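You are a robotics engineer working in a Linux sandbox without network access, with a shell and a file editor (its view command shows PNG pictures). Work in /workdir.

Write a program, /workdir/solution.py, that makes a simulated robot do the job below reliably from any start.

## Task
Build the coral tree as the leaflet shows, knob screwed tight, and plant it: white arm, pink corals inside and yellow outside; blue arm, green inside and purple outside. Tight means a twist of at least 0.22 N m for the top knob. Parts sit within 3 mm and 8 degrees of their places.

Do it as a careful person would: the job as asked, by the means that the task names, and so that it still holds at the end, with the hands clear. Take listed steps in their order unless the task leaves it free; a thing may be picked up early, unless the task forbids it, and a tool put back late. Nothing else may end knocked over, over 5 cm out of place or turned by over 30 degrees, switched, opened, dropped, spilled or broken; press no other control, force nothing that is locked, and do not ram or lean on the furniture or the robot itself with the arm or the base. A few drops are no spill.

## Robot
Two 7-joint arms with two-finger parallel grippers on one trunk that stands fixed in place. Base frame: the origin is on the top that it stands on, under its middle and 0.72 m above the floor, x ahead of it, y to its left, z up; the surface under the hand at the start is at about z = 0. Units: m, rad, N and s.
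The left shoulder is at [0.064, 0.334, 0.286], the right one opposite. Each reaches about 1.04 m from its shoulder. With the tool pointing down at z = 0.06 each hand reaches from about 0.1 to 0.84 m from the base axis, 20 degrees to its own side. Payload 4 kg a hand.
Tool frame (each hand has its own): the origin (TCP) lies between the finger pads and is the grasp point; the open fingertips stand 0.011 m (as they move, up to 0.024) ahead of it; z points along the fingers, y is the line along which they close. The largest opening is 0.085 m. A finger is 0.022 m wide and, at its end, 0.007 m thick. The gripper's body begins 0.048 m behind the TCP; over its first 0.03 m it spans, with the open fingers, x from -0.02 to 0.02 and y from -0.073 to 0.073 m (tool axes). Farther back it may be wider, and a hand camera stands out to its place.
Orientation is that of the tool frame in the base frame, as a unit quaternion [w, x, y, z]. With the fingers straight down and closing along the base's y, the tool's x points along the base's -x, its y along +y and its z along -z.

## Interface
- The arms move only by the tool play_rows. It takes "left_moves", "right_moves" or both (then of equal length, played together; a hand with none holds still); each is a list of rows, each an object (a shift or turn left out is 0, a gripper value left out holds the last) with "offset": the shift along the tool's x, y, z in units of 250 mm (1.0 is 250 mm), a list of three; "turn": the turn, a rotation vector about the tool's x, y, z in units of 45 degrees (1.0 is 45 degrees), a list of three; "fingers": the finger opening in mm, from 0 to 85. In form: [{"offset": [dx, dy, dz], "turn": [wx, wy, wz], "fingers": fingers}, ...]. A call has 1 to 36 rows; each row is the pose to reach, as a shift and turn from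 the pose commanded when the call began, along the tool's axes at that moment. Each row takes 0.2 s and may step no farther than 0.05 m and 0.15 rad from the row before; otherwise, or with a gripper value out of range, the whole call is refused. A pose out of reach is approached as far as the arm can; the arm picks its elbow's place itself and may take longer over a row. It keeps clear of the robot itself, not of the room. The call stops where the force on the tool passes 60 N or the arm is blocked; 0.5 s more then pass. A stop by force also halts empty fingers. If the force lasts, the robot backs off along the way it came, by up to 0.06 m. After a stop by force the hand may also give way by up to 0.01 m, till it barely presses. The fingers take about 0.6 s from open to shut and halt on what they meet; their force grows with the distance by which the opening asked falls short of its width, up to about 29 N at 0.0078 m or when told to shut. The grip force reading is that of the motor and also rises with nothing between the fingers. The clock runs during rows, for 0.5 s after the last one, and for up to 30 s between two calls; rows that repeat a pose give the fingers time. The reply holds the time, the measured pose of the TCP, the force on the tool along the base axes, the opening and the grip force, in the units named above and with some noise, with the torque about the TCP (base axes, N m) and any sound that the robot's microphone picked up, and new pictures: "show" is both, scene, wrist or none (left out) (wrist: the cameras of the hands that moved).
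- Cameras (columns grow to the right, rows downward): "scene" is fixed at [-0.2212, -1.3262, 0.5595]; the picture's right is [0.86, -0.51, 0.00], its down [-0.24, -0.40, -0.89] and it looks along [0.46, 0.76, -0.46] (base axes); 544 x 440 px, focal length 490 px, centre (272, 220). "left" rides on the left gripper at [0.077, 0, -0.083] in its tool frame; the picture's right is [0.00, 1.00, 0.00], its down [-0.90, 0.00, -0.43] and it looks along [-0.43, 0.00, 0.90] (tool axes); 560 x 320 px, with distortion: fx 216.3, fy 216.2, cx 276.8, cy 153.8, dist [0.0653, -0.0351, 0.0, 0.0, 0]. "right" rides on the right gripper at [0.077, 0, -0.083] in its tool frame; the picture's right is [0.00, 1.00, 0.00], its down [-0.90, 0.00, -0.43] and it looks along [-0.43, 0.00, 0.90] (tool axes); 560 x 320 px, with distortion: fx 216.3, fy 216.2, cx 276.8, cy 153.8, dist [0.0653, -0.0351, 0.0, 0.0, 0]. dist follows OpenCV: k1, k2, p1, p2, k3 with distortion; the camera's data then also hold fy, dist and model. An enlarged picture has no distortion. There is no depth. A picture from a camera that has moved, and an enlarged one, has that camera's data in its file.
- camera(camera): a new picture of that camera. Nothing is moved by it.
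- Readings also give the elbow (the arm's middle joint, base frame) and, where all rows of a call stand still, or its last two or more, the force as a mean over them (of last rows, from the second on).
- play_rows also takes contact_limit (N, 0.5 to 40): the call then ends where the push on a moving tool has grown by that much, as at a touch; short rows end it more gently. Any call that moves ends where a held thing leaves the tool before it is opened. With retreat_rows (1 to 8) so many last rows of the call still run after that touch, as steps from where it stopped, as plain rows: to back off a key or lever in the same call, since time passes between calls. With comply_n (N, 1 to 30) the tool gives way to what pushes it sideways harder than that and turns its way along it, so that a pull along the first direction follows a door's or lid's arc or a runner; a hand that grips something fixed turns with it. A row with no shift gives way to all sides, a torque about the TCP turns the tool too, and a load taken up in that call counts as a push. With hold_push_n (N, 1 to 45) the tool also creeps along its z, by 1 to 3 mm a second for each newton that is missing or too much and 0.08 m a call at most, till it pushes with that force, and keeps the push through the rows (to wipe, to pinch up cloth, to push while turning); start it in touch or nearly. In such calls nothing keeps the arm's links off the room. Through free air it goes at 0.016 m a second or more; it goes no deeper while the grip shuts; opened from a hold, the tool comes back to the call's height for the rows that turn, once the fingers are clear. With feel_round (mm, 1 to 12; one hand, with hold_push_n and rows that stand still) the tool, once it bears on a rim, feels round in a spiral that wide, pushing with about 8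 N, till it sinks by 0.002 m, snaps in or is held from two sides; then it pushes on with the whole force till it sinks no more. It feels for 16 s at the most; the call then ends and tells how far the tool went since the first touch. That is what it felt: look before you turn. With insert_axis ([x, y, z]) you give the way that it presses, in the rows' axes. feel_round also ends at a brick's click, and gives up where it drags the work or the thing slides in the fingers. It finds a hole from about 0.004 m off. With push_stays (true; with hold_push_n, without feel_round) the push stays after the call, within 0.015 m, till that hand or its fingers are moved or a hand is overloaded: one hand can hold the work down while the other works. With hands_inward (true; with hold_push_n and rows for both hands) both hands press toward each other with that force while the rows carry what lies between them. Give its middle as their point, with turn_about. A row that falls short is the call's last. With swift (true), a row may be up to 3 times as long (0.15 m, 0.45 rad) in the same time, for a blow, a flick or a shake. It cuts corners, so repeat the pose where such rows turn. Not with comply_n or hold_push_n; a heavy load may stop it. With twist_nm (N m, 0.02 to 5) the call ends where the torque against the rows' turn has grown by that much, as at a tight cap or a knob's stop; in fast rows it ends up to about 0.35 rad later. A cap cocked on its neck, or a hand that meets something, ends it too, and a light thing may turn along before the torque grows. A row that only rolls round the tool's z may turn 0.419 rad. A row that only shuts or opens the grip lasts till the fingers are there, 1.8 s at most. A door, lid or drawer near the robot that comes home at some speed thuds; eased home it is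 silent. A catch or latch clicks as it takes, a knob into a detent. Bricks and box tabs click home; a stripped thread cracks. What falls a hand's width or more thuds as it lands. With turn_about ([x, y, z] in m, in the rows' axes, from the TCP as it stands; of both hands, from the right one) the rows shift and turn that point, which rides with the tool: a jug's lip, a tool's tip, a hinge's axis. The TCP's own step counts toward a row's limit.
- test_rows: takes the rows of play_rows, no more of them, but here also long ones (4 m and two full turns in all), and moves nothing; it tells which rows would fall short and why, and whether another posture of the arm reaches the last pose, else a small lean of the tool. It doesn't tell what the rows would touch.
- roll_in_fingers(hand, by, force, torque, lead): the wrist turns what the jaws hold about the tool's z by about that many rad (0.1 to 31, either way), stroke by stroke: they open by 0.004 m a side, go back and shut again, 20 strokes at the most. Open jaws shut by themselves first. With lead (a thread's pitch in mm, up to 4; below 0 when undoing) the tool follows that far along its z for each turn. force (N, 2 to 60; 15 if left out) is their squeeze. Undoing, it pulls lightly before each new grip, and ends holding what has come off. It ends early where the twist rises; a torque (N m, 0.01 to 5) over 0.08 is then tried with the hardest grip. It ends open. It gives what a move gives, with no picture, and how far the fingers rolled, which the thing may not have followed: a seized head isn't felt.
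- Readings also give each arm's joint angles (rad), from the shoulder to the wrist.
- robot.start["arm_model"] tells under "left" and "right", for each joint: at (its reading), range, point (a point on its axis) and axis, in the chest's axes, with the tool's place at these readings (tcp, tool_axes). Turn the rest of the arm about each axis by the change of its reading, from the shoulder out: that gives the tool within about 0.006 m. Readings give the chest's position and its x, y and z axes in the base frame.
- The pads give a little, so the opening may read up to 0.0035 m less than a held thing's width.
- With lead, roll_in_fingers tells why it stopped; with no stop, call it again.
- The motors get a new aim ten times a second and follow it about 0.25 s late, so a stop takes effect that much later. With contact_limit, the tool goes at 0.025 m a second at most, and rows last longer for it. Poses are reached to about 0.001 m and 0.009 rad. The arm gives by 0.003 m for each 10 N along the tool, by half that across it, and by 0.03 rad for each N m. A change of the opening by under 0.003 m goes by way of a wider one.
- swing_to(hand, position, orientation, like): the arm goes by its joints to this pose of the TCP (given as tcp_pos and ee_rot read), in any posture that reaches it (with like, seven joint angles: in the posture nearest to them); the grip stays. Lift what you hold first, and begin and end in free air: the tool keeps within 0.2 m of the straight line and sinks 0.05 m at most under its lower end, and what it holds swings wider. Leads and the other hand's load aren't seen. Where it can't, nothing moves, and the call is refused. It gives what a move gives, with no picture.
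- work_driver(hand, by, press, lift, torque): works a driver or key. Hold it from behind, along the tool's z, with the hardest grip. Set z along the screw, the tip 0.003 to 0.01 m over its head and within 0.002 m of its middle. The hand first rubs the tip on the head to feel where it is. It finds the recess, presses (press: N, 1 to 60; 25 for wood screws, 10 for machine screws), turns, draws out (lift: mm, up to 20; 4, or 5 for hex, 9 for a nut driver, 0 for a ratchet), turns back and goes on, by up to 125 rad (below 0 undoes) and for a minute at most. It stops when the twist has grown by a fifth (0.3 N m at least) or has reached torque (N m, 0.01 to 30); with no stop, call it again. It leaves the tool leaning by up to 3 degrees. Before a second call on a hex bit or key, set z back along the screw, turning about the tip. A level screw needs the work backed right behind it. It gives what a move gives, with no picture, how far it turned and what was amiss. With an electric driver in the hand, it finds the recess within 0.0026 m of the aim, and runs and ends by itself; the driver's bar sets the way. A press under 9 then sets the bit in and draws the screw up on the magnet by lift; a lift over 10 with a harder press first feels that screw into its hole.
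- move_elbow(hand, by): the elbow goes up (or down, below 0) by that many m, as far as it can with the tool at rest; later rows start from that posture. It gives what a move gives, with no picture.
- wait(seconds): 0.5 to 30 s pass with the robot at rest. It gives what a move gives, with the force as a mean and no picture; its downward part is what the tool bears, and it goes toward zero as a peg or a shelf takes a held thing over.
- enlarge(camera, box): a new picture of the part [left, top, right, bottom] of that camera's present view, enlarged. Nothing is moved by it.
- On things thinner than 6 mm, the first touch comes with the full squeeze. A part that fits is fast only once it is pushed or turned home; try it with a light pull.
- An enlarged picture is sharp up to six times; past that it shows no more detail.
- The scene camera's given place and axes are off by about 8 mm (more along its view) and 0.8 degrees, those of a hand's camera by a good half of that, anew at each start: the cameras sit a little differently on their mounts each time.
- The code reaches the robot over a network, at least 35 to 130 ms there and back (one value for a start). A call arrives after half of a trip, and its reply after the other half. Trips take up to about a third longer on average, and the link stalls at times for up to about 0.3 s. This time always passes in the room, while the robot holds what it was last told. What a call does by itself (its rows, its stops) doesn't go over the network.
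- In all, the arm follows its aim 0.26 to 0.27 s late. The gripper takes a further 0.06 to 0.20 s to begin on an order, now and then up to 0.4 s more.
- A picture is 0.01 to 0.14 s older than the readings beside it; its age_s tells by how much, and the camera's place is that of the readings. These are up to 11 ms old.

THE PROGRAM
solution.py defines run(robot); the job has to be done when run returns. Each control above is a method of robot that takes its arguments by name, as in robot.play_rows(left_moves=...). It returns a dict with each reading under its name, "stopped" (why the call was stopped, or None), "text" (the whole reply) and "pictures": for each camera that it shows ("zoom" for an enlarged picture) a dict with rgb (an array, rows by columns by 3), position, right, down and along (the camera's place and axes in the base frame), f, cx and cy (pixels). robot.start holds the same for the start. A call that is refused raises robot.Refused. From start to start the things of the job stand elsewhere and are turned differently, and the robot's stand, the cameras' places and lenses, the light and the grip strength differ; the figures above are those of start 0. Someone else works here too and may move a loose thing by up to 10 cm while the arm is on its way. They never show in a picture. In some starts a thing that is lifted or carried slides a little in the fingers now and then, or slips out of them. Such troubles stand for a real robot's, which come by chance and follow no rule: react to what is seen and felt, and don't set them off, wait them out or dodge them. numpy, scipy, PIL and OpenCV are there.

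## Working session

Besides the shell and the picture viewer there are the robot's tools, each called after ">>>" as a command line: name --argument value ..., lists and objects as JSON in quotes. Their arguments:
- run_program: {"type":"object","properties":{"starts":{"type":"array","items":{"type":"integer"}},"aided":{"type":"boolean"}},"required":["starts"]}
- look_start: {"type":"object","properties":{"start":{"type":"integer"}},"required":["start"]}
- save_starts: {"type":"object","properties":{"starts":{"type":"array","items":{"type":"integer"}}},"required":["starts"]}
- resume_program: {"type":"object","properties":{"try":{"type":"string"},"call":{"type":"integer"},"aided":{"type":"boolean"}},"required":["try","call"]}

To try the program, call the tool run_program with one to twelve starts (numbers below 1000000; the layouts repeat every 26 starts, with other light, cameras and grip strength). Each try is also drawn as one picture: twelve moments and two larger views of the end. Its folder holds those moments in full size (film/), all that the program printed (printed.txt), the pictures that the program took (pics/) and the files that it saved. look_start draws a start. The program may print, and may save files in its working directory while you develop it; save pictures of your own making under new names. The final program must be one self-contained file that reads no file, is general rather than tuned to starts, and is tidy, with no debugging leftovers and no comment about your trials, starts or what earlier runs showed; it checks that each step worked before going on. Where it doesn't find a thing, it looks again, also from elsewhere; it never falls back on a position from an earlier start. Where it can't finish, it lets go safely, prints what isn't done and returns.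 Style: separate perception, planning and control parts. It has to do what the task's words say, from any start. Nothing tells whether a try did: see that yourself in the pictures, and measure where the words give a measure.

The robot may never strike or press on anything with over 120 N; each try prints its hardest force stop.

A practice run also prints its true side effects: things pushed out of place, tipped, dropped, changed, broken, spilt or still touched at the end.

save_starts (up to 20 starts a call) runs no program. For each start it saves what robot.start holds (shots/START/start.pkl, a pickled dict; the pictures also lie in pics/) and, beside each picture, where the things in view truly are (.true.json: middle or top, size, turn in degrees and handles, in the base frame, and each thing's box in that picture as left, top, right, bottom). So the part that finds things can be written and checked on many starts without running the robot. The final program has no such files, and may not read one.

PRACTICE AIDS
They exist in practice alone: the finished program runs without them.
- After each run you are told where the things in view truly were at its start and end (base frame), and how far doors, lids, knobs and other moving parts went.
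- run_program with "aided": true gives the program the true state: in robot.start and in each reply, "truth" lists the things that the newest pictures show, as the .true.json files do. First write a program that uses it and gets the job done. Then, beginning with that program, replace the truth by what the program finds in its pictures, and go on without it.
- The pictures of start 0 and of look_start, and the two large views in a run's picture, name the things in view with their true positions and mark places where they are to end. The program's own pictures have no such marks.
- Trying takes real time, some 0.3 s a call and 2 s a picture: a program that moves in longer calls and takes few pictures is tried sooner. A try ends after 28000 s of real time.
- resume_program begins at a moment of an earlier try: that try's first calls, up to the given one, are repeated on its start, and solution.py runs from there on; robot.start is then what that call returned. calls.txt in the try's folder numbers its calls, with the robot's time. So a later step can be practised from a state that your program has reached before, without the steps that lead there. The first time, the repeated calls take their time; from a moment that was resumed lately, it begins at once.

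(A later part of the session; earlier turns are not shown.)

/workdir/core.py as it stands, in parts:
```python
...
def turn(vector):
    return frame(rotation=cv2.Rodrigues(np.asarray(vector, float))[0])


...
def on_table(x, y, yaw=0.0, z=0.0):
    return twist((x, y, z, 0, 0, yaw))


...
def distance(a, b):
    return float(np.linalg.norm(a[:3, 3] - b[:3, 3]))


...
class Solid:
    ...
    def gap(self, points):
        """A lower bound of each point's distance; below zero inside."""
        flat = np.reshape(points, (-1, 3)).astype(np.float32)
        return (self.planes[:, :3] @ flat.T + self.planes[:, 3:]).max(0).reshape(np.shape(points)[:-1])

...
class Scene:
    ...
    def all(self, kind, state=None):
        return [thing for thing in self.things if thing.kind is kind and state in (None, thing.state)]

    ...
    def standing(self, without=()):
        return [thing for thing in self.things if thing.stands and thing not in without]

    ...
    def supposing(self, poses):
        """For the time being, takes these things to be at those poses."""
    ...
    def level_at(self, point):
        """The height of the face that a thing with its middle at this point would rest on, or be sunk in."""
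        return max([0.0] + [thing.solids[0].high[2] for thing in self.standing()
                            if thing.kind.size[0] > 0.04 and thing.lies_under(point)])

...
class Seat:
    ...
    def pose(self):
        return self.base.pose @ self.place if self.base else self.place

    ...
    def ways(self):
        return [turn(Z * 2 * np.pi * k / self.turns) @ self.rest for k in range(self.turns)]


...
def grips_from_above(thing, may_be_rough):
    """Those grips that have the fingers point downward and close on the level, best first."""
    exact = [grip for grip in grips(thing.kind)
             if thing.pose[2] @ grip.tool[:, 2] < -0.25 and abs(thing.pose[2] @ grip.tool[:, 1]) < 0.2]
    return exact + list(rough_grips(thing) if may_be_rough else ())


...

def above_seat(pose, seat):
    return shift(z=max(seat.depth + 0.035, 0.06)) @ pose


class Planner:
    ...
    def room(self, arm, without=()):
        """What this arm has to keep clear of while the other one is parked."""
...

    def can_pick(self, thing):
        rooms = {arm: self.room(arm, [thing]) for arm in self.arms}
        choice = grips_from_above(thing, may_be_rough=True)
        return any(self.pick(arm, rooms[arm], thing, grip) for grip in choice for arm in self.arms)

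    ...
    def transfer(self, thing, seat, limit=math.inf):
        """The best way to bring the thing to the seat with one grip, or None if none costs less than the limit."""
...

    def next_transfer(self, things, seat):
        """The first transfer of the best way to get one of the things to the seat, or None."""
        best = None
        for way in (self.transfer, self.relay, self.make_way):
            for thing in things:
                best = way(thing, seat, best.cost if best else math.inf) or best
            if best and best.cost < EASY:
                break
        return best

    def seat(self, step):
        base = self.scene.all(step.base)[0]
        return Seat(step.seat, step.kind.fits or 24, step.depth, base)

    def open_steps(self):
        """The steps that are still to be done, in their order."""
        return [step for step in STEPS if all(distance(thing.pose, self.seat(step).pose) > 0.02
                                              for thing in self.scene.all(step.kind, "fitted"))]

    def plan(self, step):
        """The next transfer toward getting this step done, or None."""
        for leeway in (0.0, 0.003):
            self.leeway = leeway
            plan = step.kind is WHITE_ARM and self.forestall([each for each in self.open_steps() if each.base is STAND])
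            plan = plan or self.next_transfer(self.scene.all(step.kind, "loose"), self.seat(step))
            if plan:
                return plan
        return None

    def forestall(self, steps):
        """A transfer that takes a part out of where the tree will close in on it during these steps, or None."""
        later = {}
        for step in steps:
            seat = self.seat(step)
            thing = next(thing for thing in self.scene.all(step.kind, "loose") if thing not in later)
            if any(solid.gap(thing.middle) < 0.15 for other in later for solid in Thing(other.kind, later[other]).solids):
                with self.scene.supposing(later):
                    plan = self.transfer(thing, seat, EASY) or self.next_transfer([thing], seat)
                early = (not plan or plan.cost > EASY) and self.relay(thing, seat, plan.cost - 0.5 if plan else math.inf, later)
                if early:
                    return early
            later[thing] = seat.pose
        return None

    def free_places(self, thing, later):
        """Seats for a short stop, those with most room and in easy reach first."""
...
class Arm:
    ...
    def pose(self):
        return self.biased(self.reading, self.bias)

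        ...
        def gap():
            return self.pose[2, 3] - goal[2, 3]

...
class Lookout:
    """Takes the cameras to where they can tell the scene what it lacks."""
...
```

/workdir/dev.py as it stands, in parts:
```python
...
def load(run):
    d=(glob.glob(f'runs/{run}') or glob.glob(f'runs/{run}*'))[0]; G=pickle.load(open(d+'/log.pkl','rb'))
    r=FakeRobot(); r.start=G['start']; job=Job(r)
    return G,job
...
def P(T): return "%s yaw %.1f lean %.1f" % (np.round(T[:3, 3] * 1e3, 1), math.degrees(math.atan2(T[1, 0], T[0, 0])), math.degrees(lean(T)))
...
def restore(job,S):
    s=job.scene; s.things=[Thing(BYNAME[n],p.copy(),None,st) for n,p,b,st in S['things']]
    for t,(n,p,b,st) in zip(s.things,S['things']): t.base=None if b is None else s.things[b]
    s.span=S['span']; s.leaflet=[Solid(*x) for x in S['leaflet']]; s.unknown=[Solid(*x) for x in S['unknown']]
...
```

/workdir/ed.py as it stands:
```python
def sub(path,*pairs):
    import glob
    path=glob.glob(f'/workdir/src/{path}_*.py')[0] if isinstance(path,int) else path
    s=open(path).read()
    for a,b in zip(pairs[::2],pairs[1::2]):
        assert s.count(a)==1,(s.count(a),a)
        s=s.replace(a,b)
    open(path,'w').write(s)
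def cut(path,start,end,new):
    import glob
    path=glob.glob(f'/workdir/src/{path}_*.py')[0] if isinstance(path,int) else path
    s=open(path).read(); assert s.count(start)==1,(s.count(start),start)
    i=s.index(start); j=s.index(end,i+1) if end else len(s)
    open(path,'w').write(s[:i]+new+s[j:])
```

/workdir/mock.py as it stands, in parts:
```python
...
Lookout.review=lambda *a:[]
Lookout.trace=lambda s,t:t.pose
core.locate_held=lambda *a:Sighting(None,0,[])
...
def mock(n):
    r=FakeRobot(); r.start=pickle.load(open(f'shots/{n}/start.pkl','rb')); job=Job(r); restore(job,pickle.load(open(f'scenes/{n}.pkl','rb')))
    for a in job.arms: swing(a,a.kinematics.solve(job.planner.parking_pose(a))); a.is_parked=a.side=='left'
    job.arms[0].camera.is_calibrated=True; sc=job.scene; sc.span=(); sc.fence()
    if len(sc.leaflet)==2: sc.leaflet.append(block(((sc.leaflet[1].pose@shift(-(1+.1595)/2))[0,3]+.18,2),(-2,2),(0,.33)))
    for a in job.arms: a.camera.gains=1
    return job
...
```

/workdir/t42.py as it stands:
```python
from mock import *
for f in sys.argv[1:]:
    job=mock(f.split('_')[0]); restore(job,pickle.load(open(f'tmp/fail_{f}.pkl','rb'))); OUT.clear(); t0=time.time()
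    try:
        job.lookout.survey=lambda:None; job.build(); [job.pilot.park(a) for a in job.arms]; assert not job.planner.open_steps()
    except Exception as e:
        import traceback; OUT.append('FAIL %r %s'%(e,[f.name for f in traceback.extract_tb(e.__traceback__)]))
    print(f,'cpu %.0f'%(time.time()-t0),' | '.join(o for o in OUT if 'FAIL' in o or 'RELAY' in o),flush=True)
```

```bash
cd /workdir && python build.py && cat dev.py ed.py t44.py && ls tmp/fail_* && time python t42.py 8_x
```

```text
import pickle,time,json,glob,sys
from core import *
from show import sheet
np.set_printoptions(precision=2,suppress=True,linewidth=200)
NOM=frame((.077,0,-.083),Rotation.from_matrix(np.array([[0,1,0],[-.9023,0,-.4311],[-.4311,0,.9023]]).T).as_matrix())
def mkview(p,cam):
    tool=camera_place(p)@inverse(NOM); f,k,b=hand_shape(p['opening'])
    return View(p,cam,tool,[s.moved(tool) for s in f+k])
def draw(view,items,scale=1):
    im=cv2.resize(view.raw,None,fx=scale,fy=scale,interpolation=cv2.INTER_CUBIC)
    for name,s in items:
        for e in s.edges:
            if e.view is not view or not len(e.points): continue
            uv=view.project(apply(s.pose,e.points))
            for u,w in zip(uv,e.strength*(abs(e.misses(s.pose))<1.5)):
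                u=np.round((u+.5)*scale-.5).astype(int)
                if 0<=u[1]<im.shape[0] and 0<=u[0]<im.shape[1]: im[u[1],u[0]]=(0,255,0) if w>.5 else (255,0,0)
            cv2.putText(im,'%s%.2f'%(name,s.quality),tuple((uv.mean(0)*scale).astype(int)+(8,-8)),0,.4,(255,0,255),1)
    return im
KINDS=[STAND,TRAY,WEIGHT,SHORT_COLLAR,LONG_COLLAR,WHITE_ARM,BLUE_ARM,TAG,KNOB]
def lean(pose): return math.acos(np.clip(pose[2, 2], -1, 1))
class FakeRobot:
    class Refused(Exception): pass
def load(run):
    d=(glob.glob(f'runs/{run}') or glob.glob(f'runs/{run}*'))[0]; G=pickle.load(open(d+'/log.pkl','rb'))
    r=FakeRobot(); r.start=G['start']; job=Job(r)
    return G,job
def view_of(G,job,i,own_calibration=True):
    p=G['pics'][i]; arm=[a for a in job.arms if a.side==p['hand']][0]
    if own_calibration: arm.camera.error=p['error']
    arm.camera.gains=next((q['gains'] for q in G['pics'][i:] if q['hand']==p['hand'] and q['gains'] is not None),None)
    tool=camera_place(p)@inverse(CAMERA_MOUNT); f,k,b=hand_shape(p['opening'])
    v=View(p,arm.camera,tool,[s.moved(tool) for s in f+k]+arm.kinematics.links(p['joints'])[1:4]); v.number=i
    return v
def P(T): return "%s yaw %.1f lean %.1f" % (np.round(T[:3, 3] * 1e3, 1), math.degrees(math.atan2(T[1, 0], T[0, 0])), math.degrees(lean(T)))
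BYNAME={k.name:k for k in KIT}
def wire(view,im,solids,col=(255,255,0),scale=1):
    for s in solids:
        c=s.corners(); n=len(c)//2
        for a,b in [(i,(i+1)%n) for i in range(n)]+[(n+i,n+(i+1)%n) for i in range(n)]+[(i,i+n) for i in range(n)]*(n==4):
            pts=np.linspace(c[a],c[b],20); pts=pts[(pts-view.eye)@view.pose[:3,2]>.02]
            if len(pts)>1: cv2.polylines(im,[((view.project(pts)+.5)*scale-.5).round().astype(np.int32)],False,col,1)
    return im
def truths(G):
    T={}
    for p in [G['start']]+G['pics']:
        t=p.get('truth') or []
        for x in (t['things'] if isinstance(t,dict) else t): T[(x['name'],tuple(x['centre']))]=x
    return list(T.values())
def err(thing,T):
    n={'stand':'tree foot'}.get(thing.kind.name,thing.kind.name)
    c=[t for t in T if n in t['name']]
    if not c: return '?'
    t=min(c,key=lambda t:np.linalg.norm(t['centre'][:2]-thing.pose[:2,3]))
    return '%.1f,%.1f,%.0f'%(*((thing.pose[:2,3]-t['centre'][:2])*1e3),(math.degrees(math.atan2(thing.pose[1,0],thing.pose[0,0]))-t['yaw']+45)%90-45)
def snap(j):
    s = j.scene
    return dict(things=[(t.kind.name, t.pose.copy(), s.things.index(t.base) if t.base else None, t.state) for t in s.things], span=s.span,
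                leaflet=[(x.pose, x.size) for x in s.leaflet], unknown=[(x.pose, x.size) for x in s.unknown])
def restore(job,S):
    s=job.scene; s.things=[Thing(BYNAME[n],p.copy(),None,st) for n,p,b,st in S['things']]
    for t,(n,p,b,st) in zip(s.things,S['things']): t.base=None if b is None else s.things[b]
    s.span=S['span']; s.leaflet=[Solid(*x) for x in S['leaflet']]; s.unknown=[Solid(*x) for x in S['unknown']]
def scene_at(G,job,i):
    """the scene as it was known when picture i was taken"""
    p=G['pics'][i]; S=[s for n,s in G['events'] if n<=p['call']]
    restore(job,(S or [G['events'][0][1]])[-1]); s=job.scene
    for t,(n,pose,st) in zip(s.things,p['things']):
        t.pose,t.state=pose.copy(),st
        if st=='held': t.base=None
    return view_of(G,job,i)
def tr(p):
    t=p.get('truth') or []
    return t['things'] if isinstance(t,dict) else t
def RUNS(*pats): return [r[5:] for r in sorted(sum([glob.glob('runs/'+p+'*') for p in pats or ('018','02')],[])) if glob.glob(r+'/log.pkl')]
def hovers(kinds,*pats):
    """(run,i,job,view,thing,true pose,is_close) for the pictures taken in fetch"""
    for run in RUNS(*pats):
        G,job=load(run)
        for i,p in enumerate(G['pics']):
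            if p['tag'].endswith('/fetch'):
                T=camera_place(p)@inverse(CAMERA_MOUNT)
                n=min((x for x in p['things'] if x[2]=='loose' and x[0] not in('stand','tray')),key=lambda x:np.linalg.norm((x[1]-T)[:2,3]))
                if BYNAME[n[0]] not in kinds: continue
                v=scene_at(G,job,i); t=min(job.scene.all(BYNAME[n[0]]),key=lambda t:distance(t.pose,n[1]))
                c=[x for x in tr(p) if x['name']==n[0] and np.linalg.norm(x['centre'][:2]-t.pose[:2,3])<.02]
                yield run,i,job,v,t,(on_table(*c[0]['centre'][:2],math.radians(c[0]['yaw']),t.pose[2,3]) if c else None),T[2,3]-t.pose[2,3]<.07
def crop(v,im,pt,r=.04,n=200):
    c=v.project(pt); s=v.scale(pt)*r; k=im.shape[1]/v.raw.shape[1]
    M=np.array([[2*s*k/n,0,(c[0]+.5-s)*k],[0,2*s*k/n,(c[1]+.5-s)*k]])
    return cv2.warpAffine(im,M,(n,n),flags=cv2.WARP_INVERSE_MAP|cv2.INTER_LINEAR)
def sub(path,*pairs):
    import glob
    path=glob.glob(f'/workdir/src/{path}_*.py')[0] if isinstance(path,int) else path
    s=open(path).read()
    for a,b in zip(pairs[::2],pairs[1::2]):
        assert s.count(a)==1,(s.count(a),a)
        s=s.replace(a,b)
    open(path,'w').write(s)
def cut(path,start,end,new):
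    import glob
    path=glob.glob(f'/workdir/src/{path}_*.py')[0] if isinstance(path,int) else path
    s=open(path).read(); assert s.count(start)==1,(s.count(start),start)
    i=s.index(start); j=s.index(end,i+1) if end else len(s)
    open(path,'w').write(s[:i]+new+s[j:])
from dev import *
ims=[]
for run,name in zip(sys.argv[1::2],sys.argv[2::2]):
    G,job=load(run); L=G['pics']
    for i in (len(L)-3,len(L)-2,len(L)-1):
        v=scene_at(G,job,i); t=job.scene.lost()[0]; im=v.raw.copy(); wire(v,im,t.solids); ims.append(crop(v,im,t.middle,.13,400)); print(P(t.pose))
    t.state='loose'; pickle.dump(snap(job),open('tmp/fail_%s.pkl'%name,'wb'))
sheet(ims,'tmp/a.png',3,1)
tmp/fail_0_0.pkl
tmp/fail_0_1.pkl
tmp/fail_10_0.pkl
tmp/fail_10_1.pkl
tmp/fail_11_4.pkl
tmp/fail_12_1.pkl
tmp/fail_13_3.pkl
tmp/fail_4_3.pkl
tmp/fail_5_0.pkl
tmp/fail_5_1.pkl
tmp/fail_5_2.pkl
tmp/fail_5_3.pkl
tmp/fail_6_x.pkl
tmp/fail_7_0.pkl
tmp/fail_7_1.pkl
tmp/fail_8_2.pkl
tmp/fail_8_3.pkl
tmp/fail_8_6.pkl
tmp/fail_8_7.pkl
tmp/fail_8_x.pkl
Trying again, as no hand can bring the top knob to its place.
Trying again, as no hand can bring the top knob to its place.
Trying again, as no hand can bring the top knob to its place.
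Trying again, as no hand can bring the top knob to its place.
8_x cpu 152 FAIL Mishap('no hand can bring the top knob to its place') ['<module>', 'build', 'carry_out', 'attempt']
real	2m32.337s
user	2m32.400s
sys	0m0.056s
```

```bash
cd /workdir && cat src/3_perception.py
```

```text
# ======================================================================================
# Perception
# ======================================================================================

# For each cue: its weights on red, green and blue, and the relative step at a clear edge.
CUES = {
    "white": ((0.33, 0.34, 0.33), 0.22),
    "dark": ((-0.33, -0.34, -0.33), 0.45),
    "slate": ((-1, 0, 1), 0.14),
    "blue": ((-1, 0, 1), 0.5),
    "warm": ((1, 0, -1), 0.5),
    "yellow": ((0.5, 0.5, -1), 0.4),
    "orange": ((1, -0.7, -0.3), 0.5),
    "pink": ((0.8, -1, 0.2), 0.25),
    "green": ((-0.5, 1, -0.5), 0.25),
    "purple": ((0.4, -1, 0.6), 0.25),
}


class Camera:
    """What has been learnt of a hand's camera: its true seat on its mount, and its colour cast."""

    def __init__(self):
        self.error = np.zeros(6)
        self.gains = None
        self.is_calibrated = False


class View:
    """An undistorted picture of a hand's camera."""

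    def __init__(self, picture, camera, tool, hand_solids):
        self.camera, self.tool, self.hand_solids = camera, tool, hand_solids
        self.raw = picture["rgb"]
        self.given = camera_place(picture)
        self.focal, self.centre = picture["f"], np.array([picture["cx"], picture["cy"]]) - 0.5
        self.size = np.array(self.raw.shape[1::-1])
        self._images = {}
        self.refresh()

    def refresh(self):
        """Takes over the camera's newest calibration."""
        self.pose = self.given @ twist(self.camera.error)
        self.eye = self.pose[:3, 3]
        self.rgb = self.raw.astype(np.float32) * (1 if self.camera.gains is None else self.camera.gains)
        self._images.clear()

    def balance(self):
        """Sets the camera's gains so that the table in this wide view is grey."""
        self.camera.gains = self.table_colour().mean() / self.table_colour()
        self.refresh()

    def project(self, points, pose=None):
        pose = self.pose if pose is None else pose
        local = (points - pose[:3, 3]) @ pose[:3, :3]
        return self.centre + self.focal * local[..., :2] / np.maximum(local[..., 2:], 1e-3)

    def scale(self, point):
        """Pixels for each metre at that point."""
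        return self.focal / max((point - self.eye) @ self.pose[:3, 2], 0.02)

    def contains(self, pixels, border=3):
        return ((pixels >= border) & (pixels < self.size - 1 - border)).all(-1)

    def cue(self, name, blur=0.7):
        key = (name, round(blur, 1))
        if key not in self._images:
            self._images[key] = cv2.GaussianBlur(self.rgb @ np.float32(CUES[name][0]), (0, 0), key[1])
        return self._images[key]

    def steps(self, name, blur):
        """The cue's gradient, scaled so that a clear edge has a length of one."""
        key = (name, round(blur, 1), "steps")
        if key not in self._images:
            cue = self.cue(name, blur)
            gradient = np.dstack([cv2.Sobel(cue, -1, 1, 0), cv2.Sobel(cue, -1, 0, 1)]) / 8
            gain = 2.2 * np.hypot(blur, 1.0) / CUES[name][1] / (self.cue("white", blur) + 15)
            self._images[key] = (gradient * gain[..., None]).astype(np.float32)
        return self._images[key]

    def mask(self, solids):
        """The pixels that these solids cover."""
        mask = np.zeros(self.raw.shape[:2], np.uint8)
        for solid in solids:
            corners = solid.corners()
            if ((corners - self.eye) @ self.pose[:3, 2]).min() > 0.005:
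                cv2.fillConvexPoly(mask, cv2.convexHull(self.project(corners).astype(np.int32)), 1)
        return mask > 0

    def table_colour(self):
        """The commonest colour that is not dark, which is that of the table in a wide view."""
        if "table" not in self._images:
            pixels = self.rgb[~self.mask(self.hand_solids)][::7]
            light = pixels.mean(1)
            low, high = np.percentile(light, (40, 80))
            self._images["table"] = np.median(pixels[(light >= low) & (light <= high)], axis=0)
        return self._images["table"]

    def likeness(self, colour):
        """For each pixel, from 0 to 1, how well it goes with that colour."""
        def ramp(value, low, high):
            return np.clip((value - low) / (high - low), 0, 1)

        def over(a, b):
            return (a - b) / (a + b + 12)

        if colour in self._images:
            return self._images[colour]
        r, g, b = cv2.split(self.rgb)
        light = (r + g + b) / self.table_colour().sum()
        rules = {
            "white": lambda: ramp(light, 0.3, 1.3) * ramp(abs(over(r, b)), 0.3, 0.15),
            "dark": lambda: ramp(light, 0.52, 0.2),
            "slate": lambda: ramp(over(b, r), 0.04, 0.1) * ramp(over(b, r), 0.4, 0.3) * ramp(light, 0.2, 0.35),
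            "blue": lambda: ramp(over(b, r), 0.25, 0.4) * ramp(over(g, r), 0.05, 0.15),
            "yellow": lambda: ramp(over(g, b), 0.16, 0.3) * ramp(over(r, g), 0.3, 0.2) * ramp(over(r, g), -0.06, 0),
            "orange": lambda: ramp(over(r, g), 0.2, 0.35) * ramp(over(g, b), 0.0, 0.12),
            "pink": lambda: (ramp(over(r, g), 0.08, 0.16) * ramp(over(b, g), 0.0, 0.05)
                             * ramp(abs(over(r, b) - 0.19), 0.22, 0.16)),
            "green": lambda: ramp(over(g, r), 0.04, 0.1) * ramp(over(g, b), 0.04, 0.12),
            "purple": lambda: ramp(over(b, g), 0.18, 0.3) * ramp(over(r, g), 0.02, 0.08) * ramp(over(b, r), 0.05, 0.15),
        }
        return self._images.setdefault(colour, rules[colour]().astype(np.float32))


def camera_place(picture):
    axes = np.array([picture["right"], picture["down"], picture["along"]]).T
    return frame(picture["position"], Rotation.from_matrix(axes).as_matrix())


def sample(image, pixels):
    """The image's values at a two-dimensional array of pixel positions."""
    return cv2.remap(image, pixels.astype(np.float32), None, cv2.INTER_LINEAR, borderMode=cv2.BORDER_REPLICATE)


def outline(view, kind, pose, blockers, count=160):
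    """Points on the kind's contours that the view would show, in the kind's frame.

    Gives the points, their inward normals in the picture, their contours' numbers, and the share in sight.
    """
    eye = apply(inverse(pose), view.eye)
    loops = []
    for number, contour in enumerate(kind.contours):
        if contour.shows(eye, pose[2, :3]):
            pixels = view.project(apply(pose, contour.corners))
            order = cv2.convexHull(pixels.astype(np.float32), returnPoints=False)[:, 0]
            order = np.r_[order, order[0]]
            along = np.r_[0, np.cumsum(np.linalg.norm(np.diff(pixels[order], axis=0), axis=1) + 1e-9)]
            loops.append((number, contour.corners[order], pixels[order], along))
    density = count / max(sum(math.sqrt(loop[3][-1]) for loop in loops), 1)
    points, normals, numbers = [np.zeros((0, 3))], [np.zeros((0, 2))], [np.zeros(0, int)]
    for number, corners, pixels, along in loops:
        n = int(np.clip(along[-1] / np.clip(math.sqrt(along[-1]) / density, 1.5, 10), 8, 600))
        at = (np.arange(n) + 0.5) * along[-1] / n
        side = np.searchsorted(along, at) - 1
        length = np.diff(along)[side, None]
        points.append(corners[side] + (corners[side + 1] - corners[side]) * (at - along[side])[:, None] / length)
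        normals.append((pixels[side + 1] - pixels[side])[:, ::-1] * (-1, 1) / length)
        numbers.append(np.full(n, number))
    points, normals, numbers = map(np.concatenate, (points, normals, numbers))
    placed = apply(pose, points)
    seen = view.contains(view.project(placed))
    seen[seen] = ~hidden(view.eye, placed[seen], view.hand_solids + list(blockers), 0.0015)
    return points[seen], normals[seen], numbers[seen], seen.mean() if len(seen) else 0.0


@dataclass(eq=False)
class Edges:
    """Edges found in a view, each with the point of the kind's contours that it belongs to."""
    view: View
    points: np.ndarray
    normals: np.ndarray
    numbers: np.ndarray
    pixels: np.ndarray
    strength: np.ndarray
    trust: np.ndarray       # low where a dark thing meets its own shadow
    in_sight: float

    def misses(self, pose, camera_pose=None):
        """By how many pixels each point lies inside its edge."""
        return ((self.view.project(apply(pose, self.points), camera_pose) - self.pixels) * self.normals).sum(1)


def find_edges(view, kind, pose, blockers, reach):
    """Looks across each contour, `reach` to either side, for the step in the contour's cue."""
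    points, normals, numbers, in_sight = outline(view, kind, pose, blockers)
    pixels = view.project(apply(pose, points))
    if kind is SHORT_COLLAR:    # the walls of its hole are as light as its top, so no rim shows above them
        wall = ((view.project(apply(pose, points * (1, 1, 0) + kind.middle)) - pixels) * normals).sum(1)
        points, normals, numbers, pixels = (each[(numbers == 0) | (wall < 0)] for each in (points, normals, numbers, pixels))
    strength = np.zeros(len(points))
    span = max(2.0, reach * view.scale(apply(pose, kind.middle)))
    offsets = np.arange(-np.ceil(span) - 2.5, np.ceil(span) + 2.6, 0.5)
    for number in np.unique(numbers):
        cues, mine = kind.contours[number].cues.split(), numbers == number
        lines = pixels[mine, None] + normals[mine, None] * offsets[:, None]
        aside = normals[mine, None, ::-1] * (1.2, -1.2)
        profiles = np.array([sum(sample(view.cue(cue), lines + k * aside) for k in (-1, 0, 1)) / 3 / CUES[cue][1]
                             for cue in cues])
        light = sample(view.cue("white"), lines)[:, 5:-5]
        slope = profiles[..., 6:-2] - profiles[..., 2:-6]
        before, here, after = slope[..., :-2], slope[..., 1:-1], slope[..., 2:]
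        contrast = (profiles[..., 10:] - profiles[..., :-10]) / (light + 15)
        contrast = np.where((here >= before) & (here > after) & (here > 0), contrast, 0)
        best = np.argmax(contrast.max(0) * np.exp(-(offsets[5:-5] / span) ** 2), axis=1)
        each = np.arange(len(best))
        at = (contrast.argmax(0)[each, best], each, best)
        fine = 0.25 * (after[at] - before[at]) / np.maximum(2 * here[at] - before[at] - after[at], 1e-6)
        pixels[mine] += normals[mine] * (offsets[5:-5][best] + np.clip(fine, -0.25, 0.25))[:, None]
        strength[mine] = np.clip((contrast[at] - 0.2) / 0.6, 0, 1)
    at_foot = apply(pose, points)[:, 2] < min(kind.solids[0].moved(pose).low[2], PLATE_TOP) + 0.002
    return Edges(view, points, normals, numbers, pixels, strength,
                 strength * np.where(at_foot & (kind.colour == "dark"), 0.05, 1), in_sight)


@dataclass(eq=False)
class Sighting:
    pose: np.ndarray
    quality: float          # the share of the contours in sight that lies on edges
    edges: list

    @property
    def in_sight(self):
        return max(e.in_sight for e in self.edges)


SLIDING, PLANAR, ROCKING = (0.02, 0.02, 0, 0, 0, 0), (0.02, 0.02, 0, 0, 0, 0.5), (0.02, 0.02, 0, 0, 0.1, 0.5)
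TURNING, RISING = (0, 0, 0, 0, 0, 0.05), (0.001, 0.001, 0.02, 0, 0, 0.05)


def refine(views, kind, pose, blockers=(), plane=None, freedom=PLANAR, reaches=(0.003, 0.0015, 0.001)):
    """Fits the kind's contours to the edges near them.

    `freedom` tells how far the thing may shift along and turn about the axes of `plane`, by default the table's.
    """
    plane = frame(apply(pose, kind.middle)) if plane is None else plane
    moves = np.diag(freedom)[np.nonzero(freedom)]
    local = inverse(plane) @ pose
    amounts = np.zeros(len(moves))
    scales = [view.scale(plane[:3, 3]) for view in views]
    tolerances = [max(0.7, 0.0003 * scale) for scale in scales]
    for reach in reaches:
        edges = [find_edges(view, kind, pose, blockers, reach) for view in views]
        trust = np.concatenate([e.trust for e in edges])

        def misses(values):
            moved = plane @ twist(values @ moves) @ local
            return np.concatenate([e.misses(moved) / t for e, t in zip(edges, tolerances)])

        for softness in (reach / 0.0007, 1.5, 1.0):
            now = misses(amounts)
            slopes = np.array([(misses(amounts + d) - now) / 1e-3 for d in np.eye(len(moves)) * 1e-3])
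            weighted = slopes * trust / (1 + (now / softness) ** 2)
            amounts -= np.linalg.solve(weighted @ slopes.T + 10 * np.eye(len(moves)), weighted @ now + 10 * amounts)
        pose = plane @ twist(amounts @ moves) @ local
    strength = np.concatenate([e.strength for e in edges])
    quality = np.mean(strength * np.exp(-(misses(amounts) / 2) ** 2)) if len(strength) >= 12 else 0.0
    return Sighting(pose, float(quality), edges)


def search(view, kind, pose, spread, turns, blockers=(), plane=None):
    """The pose that suits the view best among shifts of up to `spread` in the plane and those turns in it."""
    plane = frame(apply(pose, kind.middle)) if plane is None else plane
    scale = view.scale(plane[:3, 3])
    step = max(spread / 8, 0.001, 1.2 / scale)
    line = np.arange(-np.ceil(spread / step), np.ceil(spread / step) + 1) * step
    shifts = np.array(list(itertools.product(line, line))) @ plane[:3, :2].T
    best = (-np.inf, pose)
    for by in turns:
        turned = plane @ turn(Z * by) @ inverse(plane) @ pose
        points, normals, numbers, _ = outline(view, kind, turned, blockers, 80)
        total = np.zeros(len(shifts))
        for number in np.unique(numbers):
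            mine = numbers == number
            pixels = view.project(apply(turned, points[mine]) + shifts[:, None])
            steps = np.array([sample(view.steps(cue, max(0.7, 0.45 * step * scale)), pixels)
                              for cue in kind.contours[number].cues.split()])
            across = (steps * normals[mine]).sum(-1)
            along = abs(steps[..., 0] * normals[mine, 1] - steps[..., 1] * normals[mine, 0])
            total += (np.tanh(np.maximum(across - 0.5 * along, 0).max(0) * 0.8) * view.contains(pixels)).sum(1)
        score = total / (len(points) + 5) - 0.02 * np.linalg.norm(shifts, axis=1) / spread
        if score.max() > best[0]:
            best = (score.max(), frame(shifts[score.argmax()]) @ turned)
    return best[1]


def turns_within(kind, limit):
    """Turns of up to `limit` to either side, close enough to each other for a search."""
    n = int(np.ceil(limit / min(0.003 / kind.radius, 0.12)))
    return sorted(np.linspace(-limit, limit, 2 * n + 1), key=abs)


def locate(view, kind, pose, blockers=(), spread=0.010, swivel=0.1, plane=None):
    """Finds a thing that is near that pose."""
    rough = search(view, kind, pose, spread, turns_within(kind, swivel), blockers, plane)
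    return refine([view], kind, rough, blockers, plane)


def between_pads(kind, in_hand):
    """A pose in the tool frame as the shut pads leave it: centred between them and square to them."""
    closing = in_hand[1, :3]
    across = closing * (1, 1, 0) if kind.is_round else np.round(closing)
    across = in_hand[:3, :3] @ across / np.linalg.norm(across)
    squared = turn(np.cross(across, Y)) @ in_hand
    return shift(y=-apply(squared, kind.middle)[1]) @ squared


def locate_held(view, kind, in_hand):
    """Finds a held thing, which may have slid along the pads."""
    pads = view.tool @ frame(0.014 * Z, np.transpose([Z, X, Y]))
    return locate(view, close_up(kind), view.tool @ in_hand, spread=0.008, swivel=0.3, plane=pads)


def colour_share(view, kind, pose, blockers=()):
    """How well the pixels just within the kind's outline go with its colour."""
    points, normals, numbers, _ = outline(view, kind, pose, blockers)
    own = np.array([c.cues.startswith(kind.colour) and not c.is_hole for c in kind.contours])[numbers]
    if not own.any():
        return 0.0
    pixels = view.project(apply(pose, points[own])) + normals[own] * 0.0023 * view.scale(apply(pose, kind.middle))
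    return float(sample(view.likeness(kind.colour), pixels[None]).mean())


def by_colour(seen, kind, blockers):
    """The sighting, rated down if its colour is not that of the kind."""
    share = np.mean([colour_share(edges.view, kind, seen.pose, blockers) for edges in seen.edges])
    return replace(seen, quality=seen.quality * min(1.0, share / 0.55))


def table_map(view, image, height, cell, blockers=()):
    """The image as seen from straight above, for things of that height: (map, where it is valid, cell places)."""
    xs = np.arange(-0.12, 0.66, cell)
    ys = view.eye[1] + np.arange(-0.66, 0.66, cell)
    places = np.dstack(np.meshgrid(xs, ys) + (np.full((len(ys), len(xs)), height),))
    pixels = view.project(places)
    valid = view.contains(pixels) & (sample(view.mask(view.hand_solids + list(blockers)).astype(np.float32), pixels) == 0)
    left, top, width, rows = cv2.boundingRect(valid.astype(np.uint8))
    part = np.s_[top:top + max(rows, 1), left:left + max(width, 1)]
    return sample(image, pixels[part]), valid[part], places[part]


def stencil(kind, pose, cell):
    """A filter that answers to the kind's colour within its outline from above, and not around it or in its holes."""
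    half = int((kind.radius + 0.012) / cell)
    body, holes = np.zeros((2, 2 * half + 1, 2 * half + 1), np.uint8)
    for contour in kind.contours:
        if contour.is_hole or contour.cues.startswith(kind.colour):
            corners = (apply(pose, contour.corners) - apply(pose, kind.middle))[:, :2] / cell + half
            cv2.fillConvexPoly(holes if contour.is_hole else body,
                               cv2.convexHull(np.round(corners * 16).astype(np.int32)), 1, shift=4)
    holes = cv2.erode(holes, np.ones((2, 2), np.uint8)) * (kind.colour != "dark")
    around = cv2.dilate(body, np.ones((2 * int(0.008 / cell) + 1,) * 2, np.uint8)) - body
    face = body * (1 - holes)
    hole_weight = 0.6 if holes.sum() > 4 else 0.0
    return (face / face.sum() - hole_weight * holes / max(holes.sum(), 1)
            - (1 - hole_weight) * around / around.sum()).astype(np.float32)


def detect(view, kind, blockers, rest, most=5):
    """Sightings of the kind anywhere in the view, in the pose `rest` shifted and turned on the level."""
    cell = 0.002 if kind.radius < 0.05 else 0.004
    middle = apply(rest, kind.middle)
    height = kind.solids[0].moved(rest).high[2] if kind.contours[0].facing is not None else middle[2]
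    likeness, valid, places = table_map(view, view.likeness(kind.colour), height, cell, blockers)
    if valid.sum() < 100:
        return []
    likeness = np.where(valid, likeness, np.median(likeness[valid]))
    period = 2 * np.pi / (kind.fits or 24) if rest[2, 2] > 0.99 else 2 * np.pi
    yaws = np.linspace(0, period, int(np.ceil(period / min(0.012 / kind.radius, 0.27))), endpoint=False)
    answers = np.array([cv2.filter2D(likeness, -1, stencil(kind, turn(Z * yaw) @ rest, cell),
                                     borderType=cv2.BORDER_REPLICATE) for yaw in yaws])
    best = answers.max(0) * valid
    sightings = []
    for _ in range(most):
        at = np.unravel_index(best.argmax(), best.shape)
        if best[at] < 0.15:
            break
        best[np.linalg.norm(places - places[at], axis=2) < max(0.02, kind.size[1] / 2)] = 0
        pose = on_table(*places[at][:2], yaws[answers[:, at[0], at[1]].argmax()]) @ shift(*-middle[:2]) @ rest
        swivel = period / 2 if kind.radius < 0.05 and kind.fits else period / len(yaws)
        seen = by_colour(locate(view, kind, pose, blockers, 0.004 + 2 * cell, swivel), kind, blockers)
        seen.quality *= min(1.0, seen.in_sight / 0.7)
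        sightings.append(seen)
    return sightings


def apart(sightings, kind):
    """The sightings from the best on, without those that are at the place of a better one."""
    kept = []
    for seen in sorted(sightings, key=lambda s: -s.quality):
        if all(distance(seen.pose @ frame(kind.middle), other.pose @ frame(kind.middle)) > 0.015 for other in kept):
            kept.append(seen)
    return kept


def detect_parts(views, kind, blockers, rest):
    """Like detect, but each sighting is fitted and rated in all views that show it."""
    for seen in apart([seen for view in views for seen in detect(view, kind, blockers, rest) if seen.quality > 0.35], kind):
        showing = [view for view in views if outline(view, kind, seen.pose, blockers)[3] > 0.8 * seen.in_sight]
        seen = by_colour(refine(showing or [seen.edges[0].view], kind, seen.pose, blockers), kind, blockers)
        yield replace(seen, quality=seen.quality * min(1.0, seen.in_sight / 0.7))


def crowns(view, kind, blockers, height, cell=0.0015):
    """The middles of the patches, taken to be at that height, that have the colour and size of this coral's crown."""
    likeness, valid, places = table_map(view, view.likeness(kind.colour), height, cell, blockers)
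    mask = cv2.morphologyEx(np.uint8(likeness > 0.4), cv2.MORPH_CLOSE, np.ones((3, 3)))
    _, labels, boxes, _ = cv2.connectedComponentsWithStats(mask * valid)
    return [places[labels == k].mean(0) for k, (_, _, *sides, area) in enumerate(boxes)
            if k and area * cell ** 2 > 0.00015 and 0.012 < min(sides) * cell and max(sides) * cell < 0.055]


def detect_corals(views, kind, blockers, level):
    """Sightings of the coral on a face of that height. It lies on its side if disc and peg show beside the crown."""
    def lying(view, crown, tilt):
        on_rim = frame(crown * (1, 1, 0) + Z * (level + 0.014)) @ shift(x=0.005 - kind.extras[0].pose[2, 3])
        own = turn(Y * tilt) @ shift(z=-0.007)
        pose = search(view, kind, on_rim @ own, 0.008, np.arange(0, 360, 10) * DEGREE, blockers, frame(crown))
        return refine(views, kind, pose, blockers, pose @ inverse(own), ROCKING)

    for view in views:
        for crown in crowns(view, kind, blockers, level + 0.02):
            seen = max((lying(view, crown, tilt * DEGREE) for tilt in (62, 76, 90, 104, 118)), key=lambda s: s.quality)
            upright = Sighting(frame(crown * (1, 1, 0) + Z * (level + kind.peg)), 0.7, seen.edges)
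            yield replace(seen, quality=seen.quality + 0.3) if seen.quality > 0.52 else upright


def fit_camera(camera, groups, known=None):
    """Finds the camera's seat on its mount. Each group holds one thing's sightings; gives the things' poses.

    `known` holds their poses as another camera has measured them.
    """
    starts = known or [max(group, key=lambda s: s.quality).pose for group in groups]
    expected = np.r_[0.004, 0.004, 0.008, 0.008, 0.008, 0.008,
                     np.tile((2e-5, 2e-5, 2e-4, 0.0003) if known else (1, 1, 1, 0.0003), len(groups))]

    def poses_of(values):
        return [pose @ on_table(*own[:3]) for pose, own in zip(starts, values[6:].reshape(-1, 4))]

    def misses(values):
        seat, rows = twist(values[:6]), []
        for group, pose, swell in zip(groups, poses_of(values), values[9::4]):
            for sighting in group:
                edges = sighting.edges[0]
                off = edges.misses(pose, edges.view.given @ seat) / edges.view.scale(pose[:3, 3]) + swell
                rows.append(off[edges.trust > 0.6])
        return np.concatenate(rows)

    guess = np.r_[camera.error, np.zeros(4 * len(groups))]
    best = least_squares(lambda values: np.r_[misses(values) / 0.0004, values / expected], guess,
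                         loss="soft_l1", x_scale=1e-3, max_nfev=40).x
    camera.error = best[:6]
    return poses_of(best)
```

```bash
cd /workdir && cp -r src tmp/src_028 && cat > e1.py <<'EOF'
from ed import *
sub(5,'''    def next_transfer(self, things, seat):''','''    def bring_out(self, thing, later):
        """A transfer of a toppled thing to a free place, without regard to what may follow; or None."""
        if not (thing.is_toppled and self.can_pick(thing)):
            return None
        stops = [stop for stop in self.free_places(thing, later) if distance(stop.pose, thing.pose) > 0.05]
        return next(filter(None, (self.transfer(thing, stop) for stop in stops[:14])), None)

    def next_transfer(self, things, seat):''',
'''            plan = plan or self.next_transfer(self.scene.all(step.kind, "loose"), self.seat(step))
            if plan:
                return plan
        return None
''','''            plan = plan or self.next_transfer(self.scene.all(step.kind, "loose"), self.seat(step))
            if plan:
                return plan
        return next(filter(None, self.last_resorts(step)), None)

    def last_resorts(self, step):
        """Transfers that may open a way for the step: its part is brought out, or other corals are planted first."""
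        for thing in self.scene.all(step.kind, "loose"):
            yield self.bring_out(thing, {})
        self.leeway = 0.0
        for other in self.open_steps() if step.kind.peg else ():
            for thing in self.scene.all(other.kind, "loose"):
                yield self.transfer(thing, self.seat(other))
''',
'''                if early:
                    return early
''','''                early = early or (not plan and self.bring_out(thing, later))
                if early:
                    return early
''')
EOF
python e1.py && python build.py && cat > t45.py <<'EOF'
from mock import *
import cProfile,pstats
f=sys.argv[1]
job=mock(f.split('_')[0]); restore(job,pickle.load(open(f'tmp/fail_{f}.pkl','rb'))); pl=job.planner; sc=job.scene
step=pl.open_steps()[0]; print(step.kind.name)
for t in sc.things: print(t.kind.name,t.state,P(t.pose))
t=[t for t in sc.things if t.is_toppled][0]
for lw in (0,.003):
    pl.leeway=lw
    t0=time.time(); print('can',pl.can_pick(t),time.time()-t0)
    t0=time.time(); p=pl.bring_out(t,{}); print(p and (p.cost,p.grip.is_rough,P(p.seat.pose@p.turned)),time.time()-t0)
EOF
python t45.py 6_x; python t45.py 8_x
```

```text
pink coral
stand loose [ 290.3 -119.3    0. ] yaw 89.9 lean 0.0
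blue arm fitted [ 290.3 -119.3  124. ] yaw -0.4 lean 0.0
white arm fitted [ 290.3 -119.3   62. ] yaw 89.9 lean 0.0
number tag fitted [ 290.3 -119.3  161. ] yaw -0.1 lean 0.0
top knob fitted [ 290.3 -119.3  174. ] yaw -0.1 lean 0.0
tray loose [275.2 211.5   0. ] yaw 167.9 lean 0.0
ballast weight fitted [ 290.2 -191.3   12. ] yaw -0.1 lean 0.0
ballast weight fitted [290.4 -47.3  12. ] yaw 179.9 lean 0.0
long collar fitted [ 290.3 -119.3   74. ] yaw 89.9 lean 0.0
long collar fitted [ 290.3 -119.3   12. ] yaw 179.9 lean 0.0
short collar fitted [ 290.3 -119.3  136. ] yaw 89.9 lean 0.0
yellow coral loose [360.2 221.9  22. ] yaw 167.9 lean 0.0
purple coral loose [348.5 167.2  22. ] yaw 167.9 lean 0.0
pink coral fitted [ 290.1 -199.3   74. ] yaw 119.9 lean 0.0
green coral loose [295.7 178.5  22. ] yaw 167.9 lean 0.0
purple coral loose [254.6 244.6  22. ] yaw 167.9 lean 0.0
yellow coral loose [242.9 189.8  22. ] yaw 167.9 lean 0.0
green coral loose [201.9 255.9  22. ] yaw 167.9 lean 0.0
pink coral loose [189.4 164.4  17.7] yaw 72.5 lean 121.4
can True 0.11563277244567871
(np.float64(7.628146884673694), True, '[203.   63.   16.1] yaw 27.5 lean 121.4') 2.019082546234131
can True 0.058266401290893555
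(np.float64(7.0928341493146485), True, '[199.3  64.8  16.1] yaw 102.5 lean 121.4') 1.5708816051483154
top knob
stand loose [240.6  30.4   0. ] yaw 89.7 lean 0.0
blue arm fitted [240.6  30.4 124. ] yaw -0.3 lean 0.0
white arm fitted [240.6  30.4  62. ] yaw 89.7 lean 0.0
number tag fitted [240.6  30.4 161. ] yaw -0.3 lean 0.0
top knob loose [292.9 178.5  18. ] yaw -128.4 lean 90.0
tray loose [251.7 382.4   0. ] yaw 12.5 lean 0.0
ballast weight fitted [241.  102.4  12. ] yaw -0.3 lean 0.0
ballast weight fitted [240.2 -41.6  12. ] yaw 179.7 lean 0.0
long collar fitted [240.6  30.4  74. ] yaw 89.7 lean 0.0
short collar fitted [240.6  30.4 136. ] yaw -0.3 lean 0.0
long collar fitted [240.6  30.4  12. ] yaw -0.3 lean 0.0
pink coral loose [178.7 337.5  22. ] yaw 12.5 lean 0.0
green coral loose [166.6 392.2  22. ] yaw 12.5 lean 0.0
yellow coral loose [231.4 349.2  22. ] yaw 12.5 lean 0.0
purple coral loose [219.3 403.9  22. ] yaw 12.5 lean 0.0
green coral loose [284.1 360.9  22. ] yaw 12.5 lean 0.0
pink coral loose [272.  415.6  22. ] yaw 12.5 lean 0.0
purple coral loose [336.9 372.6  22. ] yaw 12.5 lean 0.0
yellow coral loose [324.7 427.3  22. ] yaw 12.5 lean 0.0
can False 0.5278232097625732
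None 0.47580409049987793
can True 0.12420415878295898
(np.float64(7.615801063925787), True, '[356.3 213.8  18. ] yaw -158.4 lean 90.0') 0.9110181331634521
```

```bash
cd /workdir && python - <<'EOF'
from ed import *
sub('mock.py','Lookout.trace=lambda s,t:t.pose','''def _trace(s,t):
    if t.is_toppled and t.kind.peg and abs(t.pose[2,2])>.3 and s.scene.level_at(t.middle)==0 and all(x.gap(t.middle)>.03 for o in s.scene.standing() for x in o.solids):
        return on_table(*t.pose[:2,3],math.atan2(t.pose[1,2],t.pose[0,2]),.014)@turn(Y*np.pi/2)
    return t.pose
Lookout.trace=_trace''')
EOF
(timeout 560 python t42.py 8_x 0_0 0_1 10_0 10_1 > tmp/o1.txt 2>&1 &) ; timeout 560 python t42.py 6_x > tmp/o2.txt 2>&1; sleep 5; cat tmp/o1.txt tmp/o2.txt
```

```text
6_x cpu 209 pin*RELAY:r t-58 o-12 g11 c7.1 | pin*RELAY:r t-90 o-12 g11 c9.7
```

```bash
cd /workdir && sleep 300; cat tmp/o1.txt; ps aux | grep t42 | head
```

```text
8_x cpu 424 top*RELAY:r t57 o-10 g11 c7.6 | top*RELAY:l t-90 o-7 g11 c4.8 | top*RELAY:l t-90 o-7 g11 c2.4 | top*RELAY:l t-90 o-7 g11 c2.4 | top*RELAY:l t-90 o-7 g11 c2.4 | top*RELAY:l t-90 o-7 g11 c2.4 | top*RELAY:l t-90 o-7 g11 c2.4 | top*RELAY:l t-90 o-7 g11 c2.4 | top*RELAY:l t-90 o-7 g11 c2.4 | top*RELAY:l t-90 o-7 g11 c2.4 | top*RELAY:l t-90 o-7 g11 c2.4 | top*RELAY:l t-90 o-7 g11 c2.4 | FAIL Mishap('the top knob did not reach its place in many attempts') ['<module>', 'build', 'carry_out']
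Trying again, as no hand can bring the green coral to its place.
Trying again, as no hand can bring the green coral to its place.
Trying again, as no hand can bring the green coral to its place.
Trying again, as no hand can bring the green coral to its place.
0_0 cpu 11 FAIL Mishap('no hand can bring the green coral to its place') ['<module>', 'build', 'carry_out', 'attempt']
0_1 cpu 0 
10_0 cpu 13 lon*RELAY:l t-42 o0 g11 c11.1
10_1 cpu 20 gre*RELAY:r t-44 o-15 g11 c13.0
agent     9769  0.0  0.0   4320  2652 ?        S    01:59   0:00 grep t42
```

```bash
cd /workdir && cat > t46.py <<'EOF'
from mock import *
f=sys.argv[1]
job=mock(f.split('_')[0]); restore(job,pickle.load(open(f'tmp/fail_{f}.pkl','rb'))); pl=job.planner; sc=job.scene
step=pl.open_steps()[0]; print(step.kind.name, sc.span)
t=[t for t in sc.things if t.is_toppled][0]
pl.leeway=.003; p=pl.bring_out(t,{}); t.pose=p.seat.pose@p.turned
pl.leeway=0
print(P(t.pose), t.pose[:3,2])
for stop in pl.free_places(t,{})[:20]:
    a=pl.transfer(t,stop)
    with sc.supposing({t:stop.pose@stop.rest}): b=pl.transfer(t,pl.seat(step))
    print(P(stop.pose@stop.rest), a and round(a.cost,1), b and round(b.cost,1))
EOF
python t46.py 8_x
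```

```text
top knob (np.float64(-0.3726917434793272), np.float64(0.4598926713567765))
[356.3 213.8  18. ] yaw -158.4 lean 90.0 [-0.93 -0.37  0.  ]
[340.  207.3   0. ] yaw 0.0 lean 0.0 None 0.5
[356.3 213.8  18. ] yaw -158.4 lean 90.0 2.7 None
[460.  347.3   0. ] yaw 0.0 lean 0.0 None 2.5
[476.3 353.8  18. ] yaw -158.4 lean 90.0 4.8 None
[ 320.  -172.7    0. ] yaw 0.0 lean 0.0 None 0.5
[ 336.3 -166.2   18. ] yaw -158.4 lean 90.0 2.9 None
[340.  267.3   0. ] yaw 0.0 lean 0.0 None 0.6
[356.3 273.8  18. ] yaw -158.4 lean 90.0 2.7 None
[ 360.  -252.7    0. ] yaw 0.0 lean 0.0 None 0.5
[ 376.3 -246.2   18. ] yaw -158.4 lean 90.0 3.0 None
[ 420.  -272.7    0. ] yaw 0.0 lean 0.0 None 0.4
[ 436.3 -266.2   18. ] yaw -158.4 lean 90.0 2.9 None
[ 480.  -272.7    0. ] yaw 0.0 lean 0.0 None 0.5
[ 496.3 -266.2   18. ] yaw -158.4 lean 90.0 2.9 None
[ 360.  -312.7    0. ] yaw 0.0 lean 0.0 None 0.5
[ 376.3 -306.2   18. ] yaw -158.4 lean 90.0 3.0 None
[360.  147.3   0. ] yaw 0.0 lean 0.0 None 0.5
[376.3 153.8  18. ] yaw -158.4 lean 90.0 2.7 None
[360.  -52.7   0. ] yaw 0.0 lean 0.0 None 0.8
[376.3 -46.2  18. ] yaw -158.4 lean 90.0 3.3 None
```

```bash
cd /workdir && cat > e1.py <<'EOF'
from ed import *
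cut(5,'    def bring_out(self','    def next_transfer(','''    def bring_out(self, thing, later):
        """A transfer of a toppled thing to a free place at which a hand can take it by its top; or None."""
        for stop in self.free_places(thing, later)[:14] if thing.is_toppled and self.can_pick(thing) else ():
            for turned in stop.ways[::3]:
                with self.scene.supposing({**later, thing: at_rest(thing.kind, stop.pose @ turned)}):
                    is_handy = self.can_pick(thing, by_its_top=True)
                plan = is_handy and self.transfer(thing, replace(stop, turns=1, rest=turned))
                if plan:
                    return plan
        return None

''')
sub(5,'''    def can_pick(self, thing):
        rooms = {arm: self.room(arm, [thing]) for arm in self.arms}
        choice = grips_from_above(thing, may_be_rough=True)
''','''    def can_pick(self, thing, by_its_top=False):
        rooms = {arm: self.room(arm, [thing]) for arm in self.arms}
        choice = [grip for grip in grips_from_above(thing, not by_its_top) if grip.tool[2, 2] < -0.55 or not by_its_top]
''','''def above_seat(pose, seat):''','''def at_rest(kind, pose):
    """The pose that a thing takes when it is let go on the table."""
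    if pose[2, 2] > 0.7:
        return pose
    return on_table(*pose[:2, 3], math.atan2(pose[1, 2], pose[0, 2]), kind.size[0] / 2) @ turn(Y * np.pi / 2)


def above_seat(pose, seat):''')
EOF
python e1.py && python build.py
(timeout 1500 python t42.py 8_x 0_0 11_4 12_1 13_3 4_3 5_0 5_1 > tmp/o1.txt 2>&1 &) ; timeout 570 python t42.py 6_x 5_2 5_3 7_0 7_1 8_2 8_3 8_6 8_7 > tmp/o2.txt 2>&1; sleep 5; cat tmp/o1.txt tmp/o2.txt | grep -v Trying
```

```text
8_x cpu 356 top*RELAY:r t-57 o-10 g11 c8.2 | top*RELAY:r t-53 o-9 g11 c1.3 | top*RELAY:r t-53 o-9 g11 c1.1 | top*RELAY:r t-53 o-9 g11 c1.1 | top*RELAY:r t-53 o-9 g11 c1.1 | top*RELAY:r t-53 o-9 g11 c1.1 | top*RELAY:r t-53 o-9 g11 c1.1 | top*RELAY:r t-53 o-9 g11 c1.1 | top*RELAY:r t-53 o-9 g11 c1.1 | top*RELAY:r t-53 o-9 g11 c1.1 | top*RELAY:r t-53 o-9 g11 c1.1 | top*RELAY:r t-53 o-9 g11 c1.1 | FAIL Mishap('the top knob did not reach its place in many attempts') ['<module>', 'build', 'carry_out']
0_0 cpu 14 FAIL Mishap('no hand can bring the green coral to its place') ['<module>', 'build', 'carry_out', 'attempt']
11_4 cpu 8 
12_1 cpu 75 
13_3 cpu 11 top*RELAY:l t48 o-4 g11 c4.7 | FAIL AssertionError(('unreachable', '[ 234.  -363.8  126.6] yaw -76.7 lean 132.0', array([ 1.32,  0.78,  0.  ,  1.71, -3.07,  0.19,  3.08]))) ['<module>', 'build', 'carry_out', 'attempt', 'fetch', 'fetch', 'travel', 'follow_route', 'go', 'move', '_set']
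4_3 cpu 16 sho*RELAY:l t63 o-1 g7 c14.3
5_0 cpu 17 gre*RELAY:r t-34 o-15 g11 c10.6
6_x cpu 205 pin*RELAY:r t-58 o-12 g11 c7.1
5_2 cpu 26 pin*RELAY:r t-51 o-13 g11 c11.0
5_3 cpu 24 gre*RELAY:r t-59 o-15 g11 c10.9
7_0 cpu 8 FAIL Mishap('no hand can bring the purple coral to its place') ['<module>', 'build', 'carry_out', 'attempt']
7_1 cpu 43 pin*RELAY:r t-41 o-15 g11 c13.0
8_2 cpu 46 gre*RELAY:r t-5 o-14 g11 c16.0
8_3 cpu 72 pin*RELAY:l t27 o-14 g11 c15.1 | pur*RELAY:r t-22 o2 g11 c3.5
8_6 cpu 26 lon*RELAY:l t-22 o-0 g11 c5.1 | pur*RELAY:r t-22 o2 g11 c3.6
8_7 cpu 53 sho*RELAY:r t-12 o-0 g11 c2.0 | top*RELAY:r t-0 o-0 g11 c0.8 | lon*RELAY:r t-0 o-0 g11 c2.8 | pur*RELAY:r t-22 o2 g11 c3.6
```

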